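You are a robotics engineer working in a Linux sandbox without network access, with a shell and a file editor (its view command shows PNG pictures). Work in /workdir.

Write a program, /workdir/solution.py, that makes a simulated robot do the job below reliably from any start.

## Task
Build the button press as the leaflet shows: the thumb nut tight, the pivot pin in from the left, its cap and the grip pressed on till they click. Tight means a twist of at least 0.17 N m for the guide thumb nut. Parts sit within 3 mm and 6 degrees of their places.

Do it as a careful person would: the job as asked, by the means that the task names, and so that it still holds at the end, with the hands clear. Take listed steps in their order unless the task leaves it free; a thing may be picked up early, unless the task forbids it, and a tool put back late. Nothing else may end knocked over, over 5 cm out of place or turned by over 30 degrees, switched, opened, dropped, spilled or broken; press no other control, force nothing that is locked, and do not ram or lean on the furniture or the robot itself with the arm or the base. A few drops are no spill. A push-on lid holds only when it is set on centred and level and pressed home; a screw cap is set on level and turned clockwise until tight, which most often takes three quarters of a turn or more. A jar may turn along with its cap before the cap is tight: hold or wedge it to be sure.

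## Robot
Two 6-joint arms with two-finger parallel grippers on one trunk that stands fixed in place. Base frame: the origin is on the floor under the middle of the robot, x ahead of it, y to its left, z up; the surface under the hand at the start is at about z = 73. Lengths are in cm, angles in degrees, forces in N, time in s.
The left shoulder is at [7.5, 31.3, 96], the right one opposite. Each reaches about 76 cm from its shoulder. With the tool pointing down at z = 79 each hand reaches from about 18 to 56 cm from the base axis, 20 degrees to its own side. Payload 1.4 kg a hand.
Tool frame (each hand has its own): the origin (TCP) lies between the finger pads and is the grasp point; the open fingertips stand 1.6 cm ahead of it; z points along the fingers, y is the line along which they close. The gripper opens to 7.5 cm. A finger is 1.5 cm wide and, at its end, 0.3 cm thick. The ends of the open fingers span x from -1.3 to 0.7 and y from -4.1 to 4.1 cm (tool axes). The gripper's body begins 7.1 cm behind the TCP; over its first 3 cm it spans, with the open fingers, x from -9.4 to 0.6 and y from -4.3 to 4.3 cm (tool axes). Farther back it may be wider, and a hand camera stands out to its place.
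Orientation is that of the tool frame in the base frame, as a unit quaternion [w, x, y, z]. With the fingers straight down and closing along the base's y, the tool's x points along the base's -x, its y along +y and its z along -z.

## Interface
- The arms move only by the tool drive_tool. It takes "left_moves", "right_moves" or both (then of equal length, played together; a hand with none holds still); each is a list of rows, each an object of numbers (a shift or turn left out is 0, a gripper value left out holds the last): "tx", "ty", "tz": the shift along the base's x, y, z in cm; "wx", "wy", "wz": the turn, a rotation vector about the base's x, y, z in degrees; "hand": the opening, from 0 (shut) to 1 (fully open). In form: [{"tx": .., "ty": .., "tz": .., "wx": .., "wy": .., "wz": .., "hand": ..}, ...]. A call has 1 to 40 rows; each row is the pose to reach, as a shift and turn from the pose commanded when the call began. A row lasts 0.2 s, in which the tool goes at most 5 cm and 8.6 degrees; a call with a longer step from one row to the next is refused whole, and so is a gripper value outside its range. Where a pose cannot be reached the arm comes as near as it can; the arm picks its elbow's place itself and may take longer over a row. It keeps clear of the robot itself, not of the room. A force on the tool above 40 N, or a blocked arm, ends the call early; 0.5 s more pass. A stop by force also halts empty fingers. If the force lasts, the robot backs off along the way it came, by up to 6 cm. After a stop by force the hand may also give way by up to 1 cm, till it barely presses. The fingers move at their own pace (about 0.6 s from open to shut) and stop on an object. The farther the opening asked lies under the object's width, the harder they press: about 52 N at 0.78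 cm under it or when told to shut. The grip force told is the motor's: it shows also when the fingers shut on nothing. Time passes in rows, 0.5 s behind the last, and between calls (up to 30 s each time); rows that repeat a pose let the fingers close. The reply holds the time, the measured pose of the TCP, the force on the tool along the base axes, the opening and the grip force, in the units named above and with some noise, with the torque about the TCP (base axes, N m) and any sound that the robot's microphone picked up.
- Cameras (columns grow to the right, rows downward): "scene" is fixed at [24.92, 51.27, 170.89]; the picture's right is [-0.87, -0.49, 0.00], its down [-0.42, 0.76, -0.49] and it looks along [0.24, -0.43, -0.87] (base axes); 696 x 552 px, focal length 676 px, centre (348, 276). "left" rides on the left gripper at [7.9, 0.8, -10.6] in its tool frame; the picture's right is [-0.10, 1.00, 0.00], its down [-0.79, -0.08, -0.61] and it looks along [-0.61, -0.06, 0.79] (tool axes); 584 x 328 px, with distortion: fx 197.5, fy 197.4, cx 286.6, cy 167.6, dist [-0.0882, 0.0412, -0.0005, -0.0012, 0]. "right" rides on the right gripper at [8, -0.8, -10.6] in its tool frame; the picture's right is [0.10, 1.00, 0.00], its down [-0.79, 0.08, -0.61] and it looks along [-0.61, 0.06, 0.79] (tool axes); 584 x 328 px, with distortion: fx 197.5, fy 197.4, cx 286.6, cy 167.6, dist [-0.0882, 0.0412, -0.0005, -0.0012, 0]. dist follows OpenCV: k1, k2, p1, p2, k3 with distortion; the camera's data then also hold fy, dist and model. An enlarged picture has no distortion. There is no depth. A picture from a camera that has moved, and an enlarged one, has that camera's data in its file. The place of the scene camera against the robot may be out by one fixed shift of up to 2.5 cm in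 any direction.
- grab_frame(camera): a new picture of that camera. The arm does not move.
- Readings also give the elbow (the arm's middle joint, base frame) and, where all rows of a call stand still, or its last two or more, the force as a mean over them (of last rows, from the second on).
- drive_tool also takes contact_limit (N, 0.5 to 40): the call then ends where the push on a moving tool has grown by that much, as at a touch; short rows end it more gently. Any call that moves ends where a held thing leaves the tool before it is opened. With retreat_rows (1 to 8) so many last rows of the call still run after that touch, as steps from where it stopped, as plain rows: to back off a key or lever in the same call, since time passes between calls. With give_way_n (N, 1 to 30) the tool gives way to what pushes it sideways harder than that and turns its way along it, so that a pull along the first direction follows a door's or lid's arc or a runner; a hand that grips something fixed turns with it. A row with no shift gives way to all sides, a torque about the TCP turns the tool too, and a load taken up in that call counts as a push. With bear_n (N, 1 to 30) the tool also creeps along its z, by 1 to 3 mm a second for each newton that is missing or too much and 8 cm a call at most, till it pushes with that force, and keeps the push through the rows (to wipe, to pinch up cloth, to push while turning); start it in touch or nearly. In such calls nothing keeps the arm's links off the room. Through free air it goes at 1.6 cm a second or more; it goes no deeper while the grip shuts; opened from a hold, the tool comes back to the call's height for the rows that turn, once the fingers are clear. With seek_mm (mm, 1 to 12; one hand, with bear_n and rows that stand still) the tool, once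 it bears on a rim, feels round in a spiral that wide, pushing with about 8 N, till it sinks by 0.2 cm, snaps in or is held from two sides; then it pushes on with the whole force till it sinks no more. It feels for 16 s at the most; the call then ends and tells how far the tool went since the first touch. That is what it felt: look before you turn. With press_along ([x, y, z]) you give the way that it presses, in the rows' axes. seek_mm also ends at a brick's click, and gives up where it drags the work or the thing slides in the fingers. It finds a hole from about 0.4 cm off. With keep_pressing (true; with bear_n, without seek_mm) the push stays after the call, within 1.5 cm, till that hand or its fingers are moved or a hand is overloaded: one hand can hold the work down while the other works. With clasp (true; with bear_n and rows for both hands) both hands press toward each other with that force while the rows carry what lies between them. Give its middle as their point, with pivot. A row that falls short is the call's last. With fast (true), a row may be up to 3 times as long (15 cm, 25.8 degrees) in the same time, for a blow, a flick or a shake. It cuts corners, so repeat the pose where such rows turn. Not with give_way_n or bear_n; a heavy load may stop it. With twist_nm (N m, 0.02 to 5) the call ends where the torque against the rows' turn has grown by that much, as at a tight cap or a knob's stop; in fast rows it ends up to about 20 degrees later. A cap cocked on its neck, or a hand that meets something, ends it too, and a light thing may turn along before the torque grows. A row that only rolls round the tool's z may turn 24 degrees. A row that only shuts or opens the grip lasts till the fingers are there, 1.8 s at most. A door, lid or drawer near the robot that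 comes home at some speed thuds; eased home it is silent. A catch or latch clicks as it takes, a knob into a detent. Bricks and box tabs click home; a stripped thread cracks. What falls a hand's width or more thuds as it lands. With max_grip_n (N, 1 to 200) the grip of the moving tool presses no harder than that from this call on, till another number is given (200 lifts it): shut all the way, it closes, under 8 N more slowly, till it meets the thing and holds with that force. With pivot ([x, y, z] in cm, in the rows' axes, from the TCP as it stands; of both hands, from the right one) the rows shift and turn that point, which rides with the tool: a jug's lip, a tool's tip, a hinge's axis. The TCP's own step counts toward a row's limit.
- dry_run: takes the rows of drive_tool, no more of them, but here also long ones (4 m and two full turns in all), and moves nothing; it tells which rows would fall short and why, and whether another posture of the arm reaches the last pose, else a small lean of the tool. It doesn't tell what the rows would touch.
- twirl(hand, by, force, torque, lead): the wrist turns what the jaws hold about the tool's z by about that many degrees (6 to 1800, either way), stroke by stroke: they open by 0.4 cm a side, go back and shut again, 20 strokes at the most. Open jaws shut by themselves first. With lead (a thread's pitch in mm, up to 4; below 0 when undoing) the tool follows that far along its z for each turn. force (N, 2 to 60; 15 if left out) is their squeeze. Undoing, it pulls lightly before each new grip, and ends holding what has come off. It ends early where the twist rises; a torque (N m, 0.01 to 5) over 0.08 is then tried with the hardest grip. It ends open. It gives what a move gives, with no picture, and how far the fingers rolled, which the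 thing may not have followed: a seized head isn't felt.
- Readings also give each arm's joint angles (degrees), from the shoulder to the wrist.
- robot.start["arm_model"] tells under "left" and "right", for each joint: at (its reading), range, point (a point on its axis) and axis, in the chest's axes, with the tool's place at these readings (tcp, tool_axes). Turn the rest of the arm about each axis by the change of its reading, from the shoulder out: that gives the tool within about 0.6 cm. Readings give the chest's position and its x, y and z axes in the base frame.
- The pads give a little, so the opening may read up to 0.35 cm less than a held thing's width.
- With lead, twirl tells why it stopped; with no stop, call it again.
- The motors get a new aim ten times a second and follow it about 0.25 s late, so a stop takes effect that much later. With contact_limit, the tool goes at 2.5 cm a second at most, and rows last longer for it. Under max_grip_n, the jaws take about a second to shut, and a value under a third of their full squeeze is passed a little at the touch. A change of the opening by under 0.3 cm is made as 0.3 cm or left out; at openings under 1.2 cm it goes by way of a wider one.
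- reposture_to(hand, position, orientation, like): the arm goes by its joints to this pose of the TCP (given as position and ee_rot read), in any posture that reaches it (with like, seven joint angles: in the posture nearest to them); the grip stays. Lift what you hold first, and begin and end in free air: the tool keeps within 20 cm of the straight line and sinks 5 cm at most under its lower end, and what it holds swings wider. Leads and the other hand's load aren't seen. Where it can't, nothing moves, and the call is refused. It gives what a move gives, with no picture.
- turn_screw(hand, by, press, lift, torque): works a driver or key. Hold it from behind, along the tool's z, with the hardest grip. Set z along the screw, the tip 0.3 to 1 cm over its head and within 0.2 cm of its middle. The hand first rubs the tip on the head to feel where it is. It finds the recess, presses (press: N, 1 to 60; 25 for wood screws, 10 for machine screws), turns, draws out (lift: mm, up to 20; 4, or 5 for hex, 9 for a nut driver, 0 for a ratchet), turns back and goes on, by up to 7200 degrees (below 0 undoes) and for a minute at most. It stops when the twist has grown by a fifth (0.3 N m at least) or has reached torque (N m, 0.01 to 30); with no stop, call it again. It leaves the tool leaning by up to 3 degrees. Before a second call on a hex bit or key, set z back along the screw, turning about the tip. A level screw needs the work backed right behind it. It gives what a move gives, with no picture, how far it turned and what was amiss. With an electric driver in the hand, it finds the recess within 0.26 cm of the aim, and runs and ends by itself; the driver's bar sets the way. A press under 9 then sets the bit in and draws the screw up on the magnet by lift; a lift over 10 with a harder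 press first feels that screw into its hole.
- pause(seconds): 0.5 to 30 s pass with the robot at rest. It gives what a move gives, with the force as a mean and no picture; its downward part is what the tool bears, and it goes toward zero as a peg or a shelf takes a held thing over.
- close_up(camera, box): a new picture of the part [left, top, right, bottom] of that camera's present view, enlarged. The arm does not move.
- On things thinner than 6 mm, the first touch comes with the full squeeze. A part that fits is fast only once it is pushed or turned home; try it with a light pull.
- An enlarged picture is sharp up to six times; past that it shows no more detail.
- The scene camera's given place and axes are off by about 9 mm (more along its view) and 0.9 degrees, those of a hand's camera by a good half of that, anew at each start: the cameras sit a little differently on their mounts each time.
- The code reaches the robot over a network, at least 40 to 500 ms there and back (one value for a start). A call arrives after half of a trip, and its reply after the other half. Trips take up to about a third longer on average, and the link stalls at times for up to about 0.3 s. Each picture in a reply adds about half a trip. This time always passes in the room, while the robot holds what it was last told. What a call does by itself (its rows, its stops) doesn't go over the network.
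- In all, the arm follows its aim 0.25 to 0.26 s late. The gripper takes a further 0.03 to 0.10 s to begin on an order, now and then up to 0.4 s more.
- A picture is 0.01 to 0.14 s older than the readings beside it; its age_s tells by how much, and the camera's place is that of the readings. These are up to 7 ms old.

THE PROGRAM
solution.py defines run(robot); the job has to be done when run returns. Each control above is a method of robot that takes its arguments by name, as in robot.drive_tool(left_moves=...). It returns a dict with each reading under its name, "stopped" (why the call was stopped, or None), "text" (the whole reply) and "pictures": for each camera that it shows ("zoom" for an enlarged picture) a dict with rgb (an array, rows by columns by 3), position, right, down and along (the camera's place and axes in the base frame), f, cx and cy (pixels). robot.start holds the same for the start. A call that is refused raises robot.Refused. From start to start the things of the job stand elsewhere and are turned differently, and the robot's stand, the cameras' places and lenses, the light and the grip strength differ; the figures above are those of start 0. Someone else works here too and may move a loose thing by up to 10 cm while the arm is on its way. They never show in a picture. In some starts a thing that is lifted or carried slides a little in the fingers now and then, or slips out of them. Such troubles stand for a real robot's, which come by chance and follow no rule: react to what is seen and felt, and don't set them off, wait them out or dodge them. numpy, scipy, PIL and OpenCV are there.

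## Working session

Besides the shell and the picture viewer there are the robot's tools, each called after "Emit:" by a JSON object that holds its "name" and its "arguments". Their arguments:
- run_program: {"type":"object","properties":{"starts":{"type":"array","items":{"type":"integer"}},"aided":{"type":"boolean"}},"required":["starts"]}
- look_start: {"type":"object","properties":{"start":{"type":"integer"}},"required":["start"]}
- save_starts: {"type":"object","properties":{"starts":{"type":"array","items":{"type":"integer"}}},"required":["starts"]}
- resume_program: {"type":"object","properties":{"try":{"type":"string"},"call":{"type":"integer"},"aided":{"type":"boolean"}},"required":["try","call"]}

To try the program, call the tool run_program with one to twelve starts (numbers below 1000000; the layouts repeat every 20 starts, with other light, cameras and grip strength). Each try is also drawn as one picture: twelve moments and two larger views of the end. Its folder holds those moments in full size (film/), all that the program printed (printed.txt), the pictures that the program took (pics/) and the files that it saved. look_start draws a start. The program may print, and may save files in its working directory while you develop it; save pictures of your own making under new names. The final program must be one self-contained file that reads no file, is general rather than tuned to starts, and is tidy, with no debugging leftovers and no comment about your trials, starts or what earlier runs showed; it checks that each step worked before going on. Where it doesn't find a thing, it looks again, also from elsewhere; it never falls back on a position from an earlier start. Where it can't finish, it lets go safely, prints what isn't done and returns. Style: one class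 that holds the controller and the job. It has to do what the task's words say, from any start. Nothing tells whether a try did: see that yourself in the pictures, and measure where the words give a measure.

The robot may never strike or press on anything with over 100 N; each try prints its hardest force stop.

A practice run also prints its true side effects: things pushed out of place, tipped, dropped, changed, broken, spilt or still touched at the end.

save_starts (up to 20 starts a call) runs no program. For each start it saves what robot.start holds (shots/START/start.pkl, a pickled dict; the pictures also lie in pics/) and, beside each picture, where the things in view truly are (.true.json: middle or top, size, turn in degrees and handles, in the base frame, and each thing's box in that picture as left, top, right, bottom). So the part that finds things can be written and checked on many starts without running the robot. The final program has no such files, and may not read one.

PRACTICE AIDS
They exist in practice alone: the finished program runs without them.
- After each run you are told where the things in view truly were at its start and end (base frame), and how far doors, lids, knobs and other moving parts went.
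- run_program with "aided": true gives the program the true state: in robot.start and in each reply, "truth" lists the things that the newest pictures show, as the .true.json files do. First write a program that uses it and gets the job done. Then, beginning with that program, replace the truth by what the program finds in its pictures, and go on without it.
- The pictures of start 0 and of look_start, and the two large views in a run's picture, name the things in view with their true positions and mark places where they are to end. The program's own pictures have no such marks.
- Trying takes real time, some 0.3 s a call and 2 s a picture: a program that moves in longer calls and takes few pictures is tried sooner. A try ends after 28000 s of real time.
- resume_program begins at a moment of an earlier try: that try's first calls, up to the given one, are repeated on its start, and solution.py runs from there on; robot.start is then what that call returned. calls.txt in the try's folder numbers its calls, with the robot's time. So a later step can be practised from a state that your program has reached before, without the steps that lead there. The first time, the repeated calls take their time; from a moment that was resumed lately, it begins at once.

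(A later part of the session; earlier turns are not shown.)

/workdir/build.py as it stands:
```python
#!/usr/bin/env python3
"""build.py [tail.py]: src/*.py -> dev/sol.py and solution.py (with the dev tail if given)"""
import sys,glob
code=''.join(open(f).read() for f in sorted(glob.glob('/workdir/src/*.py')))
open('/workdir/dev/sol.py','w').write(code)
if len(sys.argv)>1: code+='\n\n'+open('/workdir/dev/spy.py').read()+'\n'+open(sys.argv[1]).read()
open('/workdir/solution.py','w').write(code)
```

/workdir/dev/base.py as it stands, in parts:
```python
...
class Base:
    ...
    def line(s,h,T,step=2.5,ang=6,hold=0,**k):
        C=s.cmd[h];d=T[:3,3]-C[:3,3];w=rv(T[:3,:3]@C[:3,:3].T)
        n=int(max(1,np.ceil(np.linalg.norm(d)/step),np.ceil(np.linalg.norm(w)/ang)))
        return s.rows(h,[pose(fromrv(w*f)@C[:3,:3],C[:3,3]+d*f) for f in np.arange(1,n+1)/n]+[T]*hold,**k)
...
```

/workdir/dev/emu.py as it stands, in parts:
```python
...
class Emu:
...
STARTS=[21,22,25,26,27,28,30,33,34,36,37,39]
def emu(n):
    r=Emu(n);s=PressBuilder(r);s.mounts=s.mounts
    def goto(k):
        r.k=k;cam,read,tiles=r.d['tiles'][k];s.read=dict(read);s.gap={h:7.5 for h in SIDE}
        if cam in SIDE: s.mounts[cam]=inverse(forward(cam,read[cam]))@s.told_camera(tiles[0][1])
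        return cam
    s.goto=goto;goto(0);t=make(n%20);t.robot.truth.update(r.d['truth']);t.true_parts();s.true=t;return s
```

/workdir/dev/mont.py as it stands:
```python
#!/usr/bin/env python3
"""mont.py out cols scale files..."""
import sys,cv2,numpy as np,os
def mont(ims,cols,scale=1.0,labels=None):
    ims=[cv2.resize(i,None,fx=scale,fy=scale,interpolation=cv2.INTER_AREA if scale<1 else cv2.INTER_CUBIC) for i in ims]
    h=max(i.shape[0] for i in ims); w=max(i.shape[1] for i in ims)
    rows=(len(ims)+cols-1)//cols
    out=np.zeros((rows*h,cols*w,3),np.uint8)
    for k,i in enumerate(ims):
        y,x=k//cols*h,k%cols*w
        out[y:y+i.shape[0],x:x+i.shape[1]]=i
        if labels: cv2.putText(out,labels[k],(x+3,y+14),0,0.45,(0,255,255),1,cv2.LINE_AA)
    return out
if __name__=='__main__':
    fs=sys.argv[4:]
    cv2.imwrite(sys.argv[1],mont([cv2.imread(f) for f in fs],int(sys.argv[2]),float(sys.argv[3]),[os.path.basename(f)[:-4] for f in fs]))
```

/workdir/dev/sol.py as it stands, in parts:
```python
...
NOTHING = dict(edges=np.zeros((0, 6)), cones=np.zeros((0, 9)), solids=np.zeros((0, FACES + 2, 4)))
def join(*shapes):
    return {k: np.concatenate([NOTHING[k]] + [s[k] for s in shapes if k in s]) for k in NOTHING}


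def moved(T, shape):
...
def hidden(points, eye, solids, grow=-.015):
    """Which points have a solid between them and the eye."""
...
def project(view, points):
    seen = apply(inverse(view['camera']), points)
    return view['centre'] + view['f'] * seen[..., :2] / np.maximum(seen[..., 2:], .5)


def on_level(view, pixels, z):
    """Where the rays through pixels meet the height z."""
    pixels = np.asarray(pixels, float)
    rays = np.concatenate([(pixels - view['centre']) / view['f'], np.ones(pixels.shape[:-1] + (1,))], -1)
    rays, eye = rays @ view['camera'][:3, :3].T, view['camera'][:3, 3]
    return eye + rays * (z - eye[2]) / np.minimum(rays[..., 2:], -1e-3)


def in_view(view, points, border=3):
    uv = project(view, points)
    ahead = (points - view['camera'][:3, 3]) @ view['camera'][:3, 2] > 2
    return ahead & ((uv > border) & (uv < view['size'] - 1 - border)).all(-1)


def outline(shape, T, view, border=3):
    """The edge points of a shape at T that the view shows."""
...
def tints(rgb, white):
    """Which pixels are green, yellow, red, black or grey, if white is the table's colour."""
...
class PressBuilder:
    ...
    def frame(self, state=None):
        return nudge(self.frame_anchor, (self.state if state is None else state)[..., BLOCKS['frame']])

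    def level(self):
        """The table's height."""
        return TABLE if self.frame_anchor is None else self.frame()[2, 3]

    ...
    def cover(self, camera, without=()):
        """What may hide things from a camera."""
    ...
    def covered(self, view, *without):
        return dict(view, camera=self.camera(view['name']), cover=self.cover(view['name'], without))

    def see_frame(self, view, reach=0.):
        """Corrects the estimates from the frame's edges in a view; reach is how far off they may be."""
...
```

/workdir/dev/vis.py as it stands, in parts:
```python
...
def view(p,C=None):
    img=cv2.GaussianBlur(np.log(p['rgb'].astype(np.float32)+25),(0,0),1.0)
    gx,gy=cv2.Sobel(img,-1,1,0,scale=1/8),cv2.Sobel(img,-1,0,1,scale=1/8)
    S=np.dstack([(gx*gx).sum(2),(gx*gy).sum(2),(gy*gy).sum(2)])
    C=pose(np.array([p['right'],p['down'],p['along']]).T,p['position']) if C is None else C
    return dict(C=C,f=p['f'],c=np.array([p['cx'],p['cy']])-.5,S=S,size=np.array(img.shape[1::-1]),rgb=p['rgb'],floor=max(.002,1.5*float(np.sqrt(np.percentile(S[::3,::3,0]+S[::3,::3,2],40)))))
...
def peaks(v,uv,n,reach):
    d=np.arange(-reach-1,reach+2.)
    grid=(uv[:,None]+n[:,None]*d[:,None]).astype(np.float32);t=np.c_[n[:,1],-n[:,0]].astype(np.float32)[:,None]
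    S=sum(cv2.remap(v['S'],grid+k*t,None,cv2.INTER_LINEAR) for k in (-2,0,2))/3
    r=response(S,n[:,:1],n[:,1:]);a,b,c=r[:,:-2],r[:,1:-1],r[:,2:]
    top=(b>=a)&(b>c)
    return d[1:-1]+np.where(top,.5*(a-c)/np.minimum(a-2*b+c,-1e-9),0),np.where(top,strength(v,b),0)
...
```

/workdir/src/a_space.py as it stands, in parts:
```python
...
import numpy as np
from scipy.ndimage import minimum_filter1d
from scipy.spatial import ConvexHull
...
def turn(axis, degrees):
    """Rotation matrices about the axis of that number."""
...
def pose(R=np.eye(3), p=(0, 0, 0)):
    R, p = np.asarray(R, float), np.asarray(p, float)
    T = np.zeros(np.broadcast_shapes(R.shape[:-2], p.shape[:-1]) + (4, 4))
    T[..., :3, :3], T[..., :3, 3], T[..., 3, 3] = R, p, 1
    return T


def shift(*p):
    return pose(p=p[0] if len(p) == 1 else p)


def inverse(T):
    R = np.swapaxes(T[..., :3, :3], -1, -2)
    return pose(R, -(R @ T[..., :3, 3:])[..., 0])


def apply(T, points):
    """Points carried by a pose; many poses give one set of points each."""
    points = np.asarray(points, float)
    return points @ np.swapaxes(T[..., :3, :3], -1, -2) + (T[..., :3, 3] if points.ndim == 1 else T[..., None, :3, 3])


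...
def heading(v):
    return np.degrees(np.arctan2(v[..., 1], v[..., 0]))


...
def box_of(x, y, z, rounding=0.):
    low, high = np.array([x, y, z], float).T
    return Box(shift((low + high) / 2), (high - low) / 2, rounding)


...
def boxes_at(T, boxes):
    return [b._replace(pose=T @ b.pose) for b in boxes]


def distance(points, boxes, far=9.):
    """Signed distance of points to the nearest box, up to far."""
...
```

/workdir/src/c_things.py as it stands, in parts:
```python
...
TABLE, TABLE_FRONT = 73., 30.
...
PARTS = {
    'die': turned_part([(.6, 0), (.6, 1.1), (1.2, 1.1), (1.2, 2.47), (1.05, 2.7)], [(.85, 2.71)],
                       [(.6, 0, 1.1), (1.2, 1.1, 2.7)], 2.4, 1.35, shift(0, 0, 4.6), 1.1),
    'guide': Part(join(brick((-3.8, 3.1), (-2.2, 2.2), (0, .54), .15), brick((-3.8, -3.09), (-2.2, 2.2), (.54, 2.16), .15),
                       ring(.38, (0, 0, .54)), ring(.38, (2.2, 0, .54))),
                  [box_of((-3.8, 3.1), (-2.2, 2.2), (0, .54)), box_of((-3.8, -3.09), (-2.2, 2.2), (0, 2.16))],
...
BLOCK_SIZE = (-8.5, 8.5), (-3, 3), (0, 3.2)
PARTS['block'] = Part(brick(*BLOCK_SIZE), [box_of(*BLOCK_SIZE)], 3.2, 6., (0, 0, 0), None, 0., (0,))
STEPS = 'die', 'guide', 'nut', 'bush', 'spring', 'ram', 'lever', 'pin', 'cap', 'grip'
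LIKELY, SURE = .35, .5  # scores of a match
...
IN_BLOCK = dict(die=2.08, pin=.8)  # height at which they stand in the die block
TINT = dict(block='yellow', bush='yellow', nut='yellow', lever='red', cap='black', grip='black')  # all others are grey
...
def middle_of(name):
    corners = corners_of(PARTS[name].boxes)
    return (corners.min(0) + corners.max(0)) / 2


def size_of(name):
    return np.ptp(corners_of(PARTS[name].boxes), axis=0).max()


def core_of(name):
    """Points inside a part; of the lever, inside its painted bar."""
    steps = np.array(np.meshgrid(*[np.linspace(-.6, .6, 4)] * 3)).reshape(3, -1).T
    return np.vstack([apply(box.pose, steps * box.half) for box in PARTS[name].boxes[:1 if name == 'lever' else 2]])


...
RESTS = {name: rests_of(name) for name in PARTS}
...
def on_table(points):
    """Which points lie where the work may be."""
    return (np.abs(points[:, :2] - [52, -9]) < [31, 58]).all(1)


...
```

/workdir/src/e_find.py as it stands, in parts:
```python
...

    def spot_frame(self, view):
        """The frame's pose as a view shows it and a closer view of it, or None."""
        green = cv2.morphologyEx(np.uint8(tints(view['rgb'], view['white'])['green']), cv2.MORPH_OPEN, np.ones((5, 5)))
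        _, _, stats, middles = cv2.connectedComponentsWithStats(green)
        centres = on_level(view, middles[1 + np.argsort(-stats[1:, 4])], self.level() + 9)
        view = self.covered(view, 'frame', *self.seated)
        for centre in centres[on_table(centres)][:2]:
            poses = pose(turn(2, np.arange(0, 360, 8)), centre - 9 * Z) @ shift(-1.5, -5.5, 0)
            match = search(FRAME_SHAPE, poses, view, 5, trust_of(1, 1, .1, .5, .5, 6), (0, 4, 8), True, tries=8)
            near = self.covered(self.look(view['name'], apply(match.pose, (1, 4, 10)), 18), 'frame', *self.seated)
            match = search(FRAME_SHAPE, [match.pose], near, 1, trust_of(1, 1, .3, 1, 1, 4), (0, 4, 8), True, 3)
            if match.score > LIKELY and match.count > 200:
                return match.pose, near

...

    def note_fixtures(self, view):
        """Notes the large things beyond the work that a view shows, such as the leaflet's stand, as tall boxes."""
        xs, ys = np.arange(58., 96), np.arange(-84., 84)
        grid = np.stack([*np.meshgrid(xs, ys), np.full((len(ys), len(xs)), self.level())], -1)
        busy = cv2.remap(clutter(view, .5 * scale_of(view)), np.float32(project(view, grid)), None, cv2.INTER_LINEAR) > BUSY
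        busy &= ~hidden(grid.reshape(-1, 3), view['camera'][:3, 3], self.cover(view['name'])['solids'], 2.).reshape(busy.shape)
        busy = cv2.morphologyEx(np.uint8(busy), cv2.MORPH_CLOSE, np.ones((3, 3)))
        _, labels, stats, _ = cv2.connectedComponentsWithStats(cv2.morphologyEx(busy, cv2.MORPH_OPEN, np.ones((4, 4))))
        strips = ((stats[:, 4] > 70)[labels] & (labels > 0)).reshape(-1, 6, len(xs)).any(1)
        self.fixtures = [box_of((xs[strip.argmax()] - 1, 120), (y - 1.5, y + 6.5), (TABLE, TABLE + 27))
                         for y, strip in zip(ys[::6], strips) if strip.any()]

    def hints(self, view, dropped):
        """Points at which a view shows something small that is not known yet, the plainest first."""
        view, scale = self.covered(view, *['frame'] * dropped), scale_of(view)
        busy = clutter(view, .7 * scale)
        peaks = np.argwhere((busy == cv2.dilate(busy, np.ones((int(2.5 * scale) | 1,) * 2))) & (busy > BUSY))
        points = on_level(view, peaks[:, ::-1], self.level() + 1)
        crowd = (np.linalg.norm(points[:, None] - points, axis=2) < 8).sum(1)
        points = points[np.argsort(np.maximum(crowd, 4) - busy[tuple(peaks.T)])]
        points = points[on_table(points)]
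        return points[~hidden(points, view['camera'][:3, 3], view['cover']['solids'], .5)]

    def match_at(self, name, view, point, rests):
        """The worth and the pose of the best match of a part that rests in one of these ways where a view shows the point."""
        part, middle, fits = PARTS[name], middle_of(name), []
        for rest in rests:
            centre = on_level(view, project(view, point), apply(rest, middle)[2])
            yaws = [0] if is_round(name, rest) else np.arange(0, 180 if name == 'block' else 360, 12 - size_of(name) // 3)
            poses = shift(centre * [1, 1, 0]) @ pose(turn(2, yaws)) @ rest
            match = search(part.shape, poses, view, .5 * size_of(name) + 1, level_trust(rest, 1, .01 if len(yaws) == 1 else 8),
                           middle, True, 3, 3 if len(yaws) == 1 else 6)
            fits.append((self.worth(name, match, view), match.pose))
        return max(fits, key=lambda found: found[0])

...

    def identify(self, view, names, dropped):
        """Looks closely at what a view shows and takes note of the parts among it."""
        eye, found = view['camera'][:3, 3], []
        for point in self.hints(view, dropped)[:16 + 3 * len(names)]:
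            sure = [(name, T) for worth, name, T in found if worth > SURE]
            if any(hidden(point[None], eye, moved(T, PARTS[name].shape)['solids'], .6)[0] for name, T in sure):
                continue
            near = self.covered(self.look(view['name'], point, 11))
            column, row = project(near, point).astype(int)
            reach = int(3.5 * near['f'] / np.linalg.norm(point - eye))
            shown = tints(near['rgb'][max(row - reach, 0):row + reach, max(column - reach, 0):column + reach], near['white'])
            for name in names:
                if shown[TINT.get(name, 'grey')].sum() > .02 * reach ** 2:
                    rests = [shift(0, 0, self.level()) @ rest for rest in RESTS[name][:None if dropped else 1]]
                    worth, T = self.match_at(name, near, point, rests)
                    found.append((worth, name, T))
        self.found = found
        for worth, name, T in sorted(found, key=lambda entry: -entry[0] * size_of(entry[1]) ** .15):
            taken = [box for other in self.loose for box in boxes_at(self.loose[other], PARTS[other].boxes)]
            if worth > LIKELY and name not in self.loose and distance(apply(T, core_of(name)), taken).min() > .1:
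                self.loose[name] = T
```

View /tmp/a.png

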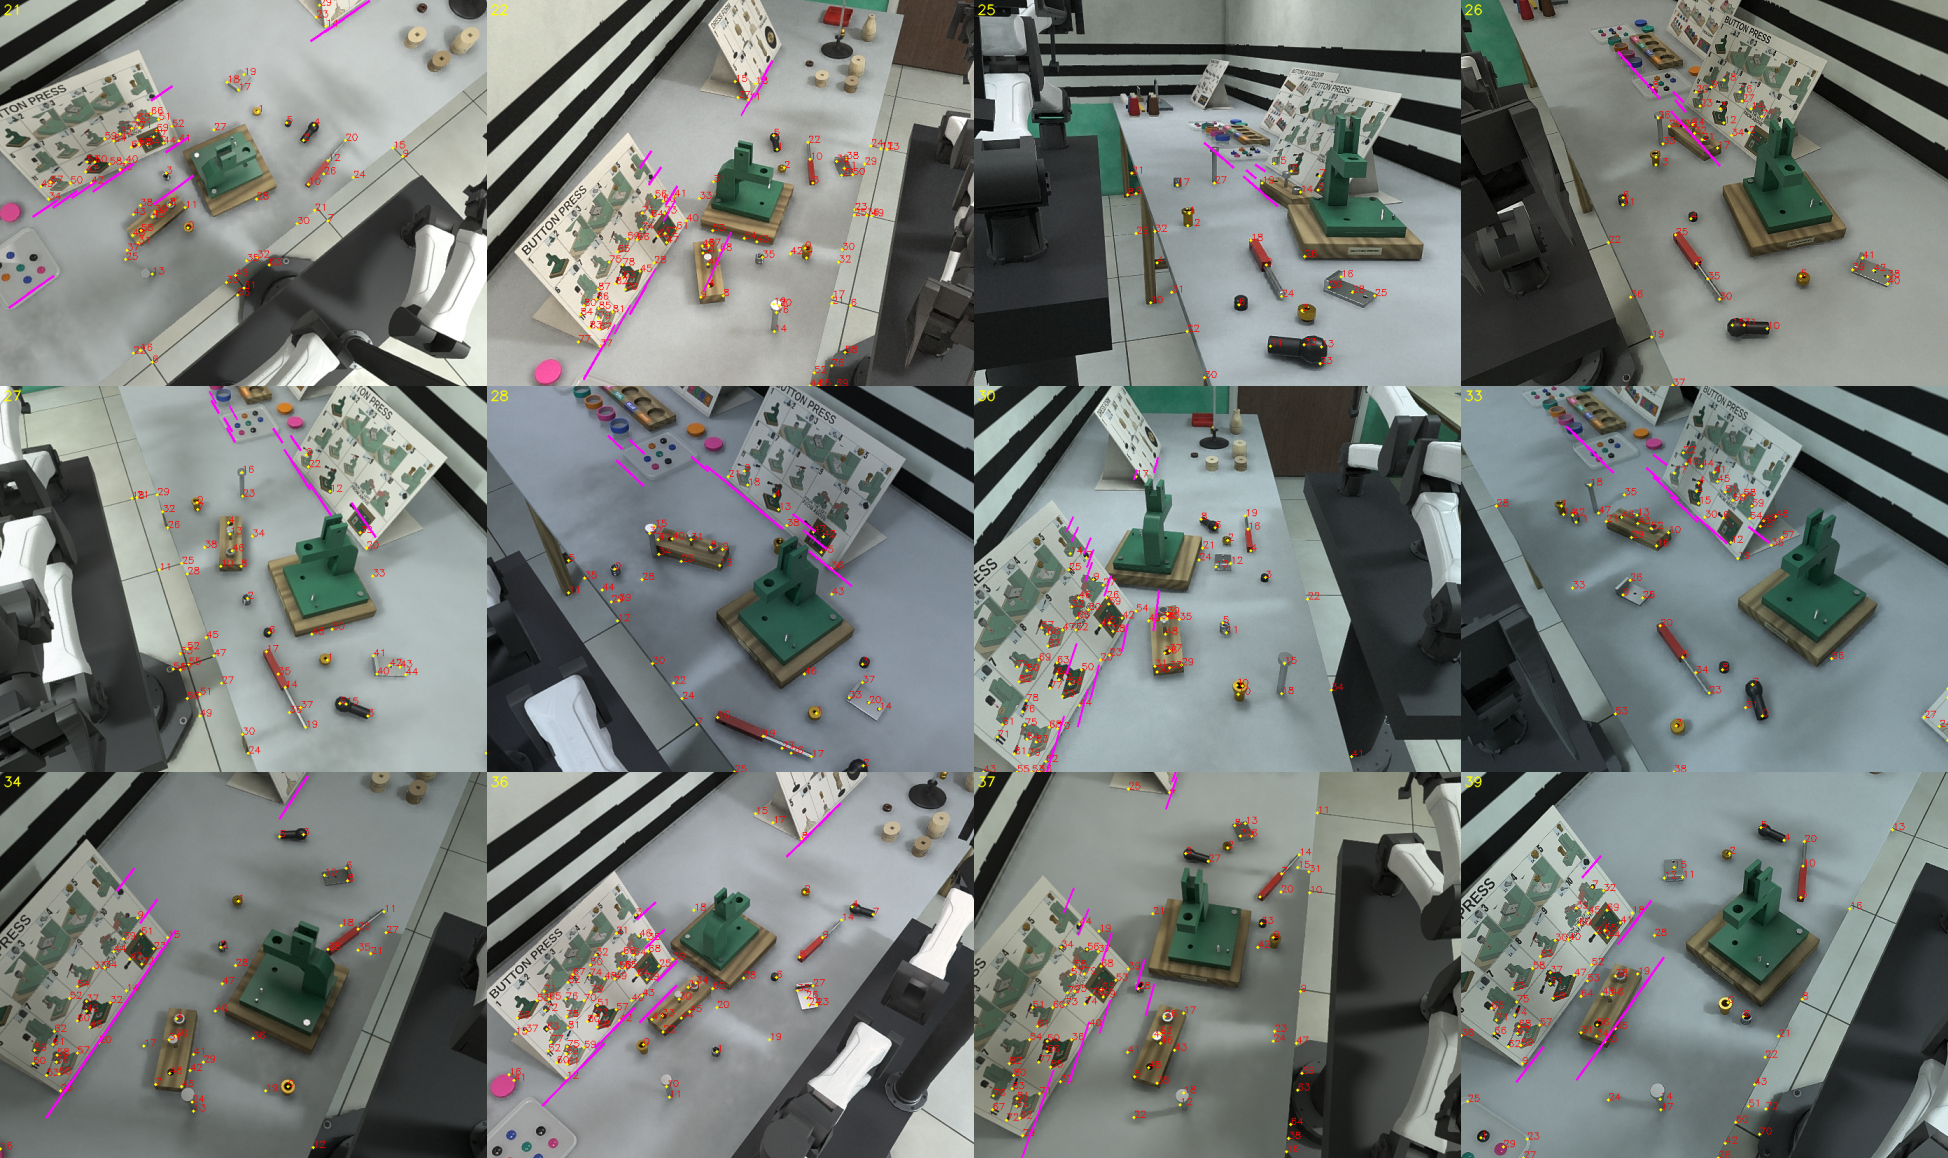

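```bash
cd /workdir; python - <<'E'
p='/workdir/src/e_find.py';t=open(p).read()
a=t.index("    def spot_frame(");b=t.index("        view = self.covered(view, 'frame', *self.seated)")
t=t[:a]+'''    def patches(self, view, tint, height):
        """The middles of the largest patches of a tint that a view shows, taken to be that high over the table."""
        mask = cv2.morphologyEx(np.uint8(tints(view['rgb'], view['white'])[tint]), cv2.MORPH_OPEN, np.ones((5, 5)))
        _, _, stats, middles = cv2.connectedComponentsWithStats(mask)
        points = on_level(view, middles[1 + np.argsort(-stats[1:, 4])], self.level() + height)
        return points[on_table(points)]

    def spot_frame(self, view):
        """The frame's pose as a view shows it and a closer view of it, or None."""
'''+t[b:]
t=t.replace("for centre in centres[on_table(centres)][:2]:","for centre in self.patches(view, 'green', 9)[:2]:")
t=t.replace('''        strips = ((stats[:, 4] > 70)[labels] & (labels > 0)).reshape(-1, 6, len(xs)).any(1)
        self.fixtures = [box_of((xs[strip.argmax()] - 1, 120), (y - 1.5, y + 6.5), (TABLE, TABLE + 27))
                         for y, strip in zip(ys[::6], strips) if strip.any()]
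''','''        strips = ((stats[:, 4] > 70)[labels] & (labels > 0)).reshape(-1, 6, len(xs)).any(1)
        fronts = grey_opening(np.where(strips.any(1), xs[strips.argmax(1)], 120), 3)
        return [box_of((x - 1, 130), (y - 1.5, y + 6.5), (TABLE, TABLE + 27)) for x, y in zip(fronts, ys[::6]) if x < 120]
''').replace("def note_fixtures(self, view):\n        \"\"\"Notes the large","def fixtures_in(self, view):\n        \"\"\"The large")
a=t.index("        crowd = (");b=t.index("    def match_at(")
t=t[:a]+'''        depth = -distance(points, self.fixtures_in(view) if dropped is False else self.fixtures)
        order = np.argsort((depth > 0) - busy[tuple(peaks.T)])
        points = points[order][(on_table(points) & (depth < 4))[order]]
        return points[~hidden(points, view['camera'][:3, 3], view['cover']['solids'], .5)]

'''+t[b:]
a=t.index("    def identify(")
t=t[:a]+'''    def identify(self, camera, points, rests):
        """Looks closely at points and takes note of the things there; rests tells how each that is sought may rest."""
        eye, found = self.camera(camera)[:3, 3], []
        for point in points:
            sure = {name: T for worth, name, T in found if worth > SURE}
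            if len(sure) == len(rests):
                break
            if any(hidden(point[None], eye, moved(T, PARTS[name].shape)['solids'], .6)[0] for name, T in sure.items()):
                continue
            near = self.covered(self.look(camera, point, 11))
            column, row = project(near, point).astype(int)
            reach = int(3.5 * near['f'] / np.linalg.norm(point - eye))
            shown = tints(near['rgb'][max(row - reach, 0):row + reach, max(column - reach, 0):column + reach], near['white'])
            for name in rests:
                if shown[TINT.get(name, 'grey')].sum() > .02 * reach ** 2:
                    worth, T = self.match_at(name, near, point, shift(0, 0, self.level()) @ rests[name])
                    found.append((worth, name, T))
        self.found = found
        for worth, name, T in sorted(found, key=lambda entry: -entry[0] * size_of(entry[1]) ** .15):
            taken = [box for other in self.loose if other != 'block' for box in boxes_at(self.loose[other], PARTS[other].boxes)]
            if worth > LIKELY and name not in self.loose and distance(apply(T, core_of(name)), taken).min() > .1:
                self.loose[name] = T

    def missing(self):
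        known = [*self.loose, *self.seated, *(name for name, _ in self.held.values())]
        return [name for name in PARTS if name not in known]

    def seek(self, view, dropped):
        """Takes note of the missing things that a view shows."""
        camera, eye = view['name'], view['camera'][:3, 3]
        if 'block' in self.missing():
            points = self.patches(view, 'yellow', 2)
            points = points[~hidden(points, eye, self.cover(camera)['solids'], .5)]
            self.identify(camera, points[:5], dict(block=RESTS['block'][:1]))
        standing = {name: [shift(0, 0, rise)] for name, rise in IN_BLOCK.items() if name in self.missing()}
        if standing and 'block' in self.loose:
            holes = apply(self.loose['block'], BLOCK_HOLES)
            self.identify(camera, holes[in_view(view, holes)], standing)
        rests = {name: RESTS[name][:None if dropped else 1] for name in self.missing()
                 if name != 'block' and (dropped or name not in IN_BLOCK)}
        if rests:
            self.identify(camera, self.hints(view, dropped)[:20 + 3 * len(rests)], rests)
'''
open(p,'w').write(t)
p='/workdir/src/c_things.py';t=open(p).read()
t=t.replace("PARTS['block'] =","BLOCK_HOLES = np.array([(x, 0, 4.5) for x in (0, -5.5, 5.5)])\nPARTS['block'] =").replace("[52, -9]) < [31, 58]","[53, -9]) < [29, 58]")
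open(p,'w').write(t)
p='/workdir/src/a_space.py';t=open(p).read()
t=t.replace("import minimum_filter1d","import grey_opening, minimum_filter1d")
open(p,'w').write(t)
E
python build.py; cat > /tmp/g.py <<'E'
import sys;sys.path.insert(0,'/workdir/dev')
from emu import *
from mont import mont
def one(n):
    cv2.setNumThreads(1)
    s=emu(n);v=s.look('scene');T,near=s.spot_frame(v);s.frame_anchor=pose(turn(2,heading(T[:3,0])),[*T[:2,3],TABLE]);ok=s.see_frame(near,2.)
    D=s.true.frame()@inverse(s.frame());txt=''
    for k in ([int(a) for a in sys.argv[1]]):
        s.loose={};cam=s.goto(k);t0=time.process_time();v=s.look(cam);F=[];idf=s.identify;calls=[0];lk=s.look
        def ident(*a): idf(*a);F.extend(s.found)
        def look(*a): calls[0]+=1;return lk(*a)
        s.identify=ident;s.look=look;s.seek(v,False);del s.identify,s.look
        txt+=f'{n} {cam} {time.process_time()-t0:.0f}s {calls[0]}p: ';tol=3.5 if k==0 else 9
        def err(name,T): return np.linalg.norm((apply((D if k==0 else np.eye(4))@T,middle_of(name))-apply(s.true.loose[name],middle_of(name)))[:2]) if name in s.true.loose else 0
        for name in PARTS:
            good=max([w for w,m,T in F if m==name and err(name,T)<tol],default=0);bad=max([w for w,m,T in F if m==name and err(name,T)>=tol],default=0)
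            txt+=f"{name} {good*100:.0f}/{bad*100:.0f}"+('?' if name not in s.loose else '!!' if err(name,s.loose[name])>tol else '')+' '
        txt+='\n'
    v=s.covered(v);im=np.ascontiguousarray(v['rgb'][...,::-1])
    for name,T in s.loose.items():
        for u in project(v,apply(T,outline(PARTS[name].shape,T,dict(v,cover=NOTHING))[::2,:3])): cv2.circle(im,tuple(u.round().astype(int)),0,(0,255,255))
        cv2.putText(im,name,tuple(project(v,T[:3,3]).astype(int)+8),0,.5,(0,0,255),1)
    for b in s.fixtures_in(v): c=b.pose[:3,3]-b.half;cv2.line(im,*[tuple(project(v,c+d*Y).astype(int)) for d in (0,8)],(255,0,255),2)
    return txt,im
from multiprocessing import Pool
S=[int(a) for a in sys.argv[2:]] or STARTS
R=Pool(2).map(one,S,1);print(''.join(r[0] for r in R))
cv2.imwrite('/tmp/a.png',mont([r[1] for r in R],4,.7 if sys.argv[1][-1]=='0' else .83,[str(i) for i in S]))
E
cp /tmp/g.py dev/surv.py; time OMP_NUM_THREADS=1 OPENBLAS_NUM_THREADS=1 python dev/surv.py 0
```

```text
21 scene 8s 11p: die 69/29 guide 0/54!! nut 77/27 bush 69/22 spring 68/42 ram 62/27 lever 77/0 pin 50/53 cap 85/63 grip 61/28 block 71/0 
22 scene 34s 38p: die 72/30 guide 64/60 nut 74/32 bush 74/23 spring 64/28 ram 69/25 lever 69/1 pin 66/0 cap 0/42? grip 68/26 block 79/0 
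25 scene 21s 26p: die 58/29 guide 65/48 nut 78/34 bush 77/22 spring 45/34 ram 75/37 lever 76/0 pin 61/0 cap 66/51 grip 81/32 block 46/12 
26 scene 13s 14p: die 64/22 guide 72/35 nut 80/29 bush 80/20 spring 68/33 ram 73/26 lever 85/0 pin 62/0 cap 74/55 grip 72/31 block 77/0 
27 scene 12s 17p: die 81/35 guide 65/48 nut 75/33 bush 77/22 spring 77/32 ram 77/25 lever 76/0 pin 64/0 cap 80/51 grip 61/30 block 84/0 
28 scene 31s 35p: die 76/31 guide 67/37 nut 79/19 bush 0/26? spring 68/42 ram 78/27 lever 82/0 pin 67/32 cap 77/42 grip 44/33 block 76/0 
30 scene 7s 10p: die 73/0 guide 69/32 nut 76/33 bush 80/20 spring 72/33 ram 77/25 lever 73/0 pin 66/0 cap 63/49 grip 76/25 block 84/0 
33 scene 8s 10p: die 67/29 guide 70/24 nut 80/28 bush 76/21 spring 67/26 ram 68/21 lever 71/0 pin 61/0 cap 75/51 grip 66/20 block 79/0 
34 scene 8s 10p: die 75/25 guide 73/27 nut 78/37 bush 68/27 spring 73/26 ram 56/24 lever 70/0 pin 56/49 cap 0/51? grip 78/9 block 81/0 
36 scene 9s 11p: die 78/32 guide 71/29 nut 81/32 bush 71/25 spring 74/40 ram 67/26 lever 77/0 pin 54/0 cap 83/65 grip 76/19 block 79/0 
37 scene 27s 27p: die 70/26 guide 63/36 nut 72/33 bush 76/25 spring 70/37 ram 60/30 lever 0/56!! pin 55/50 cap 72/51 grip 73/50 block 81/0 
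39 scene 13s 15p: die 83/36 guide 76/47 nut 77/25 bush 72/24 spring 68/32 ram 66/25 lever 71/0 pin 65/40 cap 0/69!! grip 70/54 block 80/0 

real	1m55.959s
user	3m42.437s
sys	0m1.557s
```

```bash
cd /workdir; ls; wc -l src/*.py dev/*.py; cat build.py
```

```text
build.py
dev
pics
runs
shots
solution.py
src
start0
   243 src/a_space.py
   284 src/b_vision.py
   220 src/c_things.py
   535 src/d_core.py
   129 src/e_find.py
   382 src/f_parts.py
    32 dev/ba.py
    44 dev/ba2.py
    77 dev/base.py
    24 dev/emu.py
    48 dev/geom.py
    60 dev/kin.py
    24 dev/lay.py
    16 dev/mont.py
    18 dev/off.py
    14 dev/plot.py
    12 dev/show.py
  1793 dev/sol.py
   101 dev/spy.py
    28 dev/surv.py
    15 dev/t1.py
    33 dev/t10.py
    24 dev/t11.py
    20 dev/t12.py
    27 dev/t13.py
    10 dev/t14.py
    15 dev/t15.py
    13 dev/t16.py
    22 dev/t2.py
    21 dev/t3.py
    15 dev/t4.py
    21 dev/t5.py
    29 dev/t6.py
    25 dev/t7.py
    15 dev/t7b.py
    20 dev/t8.py
    36 dev/t9.py
   141 dev/vis.py
  4586 total
#!/usr/bin/env python3
"""build.py [tail.py]: src/*.py -> dev/sol.py and solution.py (with the dev tail if given)"""
import sys,glob
code=''.join(open(f).read() for f in sorted(glob.glob('/workdir/src/*.py')))
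open('/workdir/dev/sol.py','w').write(code)
if len(sys.argv)>1: code+='\n\n'+open('/workdir/dev/spy.py').read()+'\n'+open(sys.argv[1]).read()
open('/workdir/solution.py','w').write(code)
```

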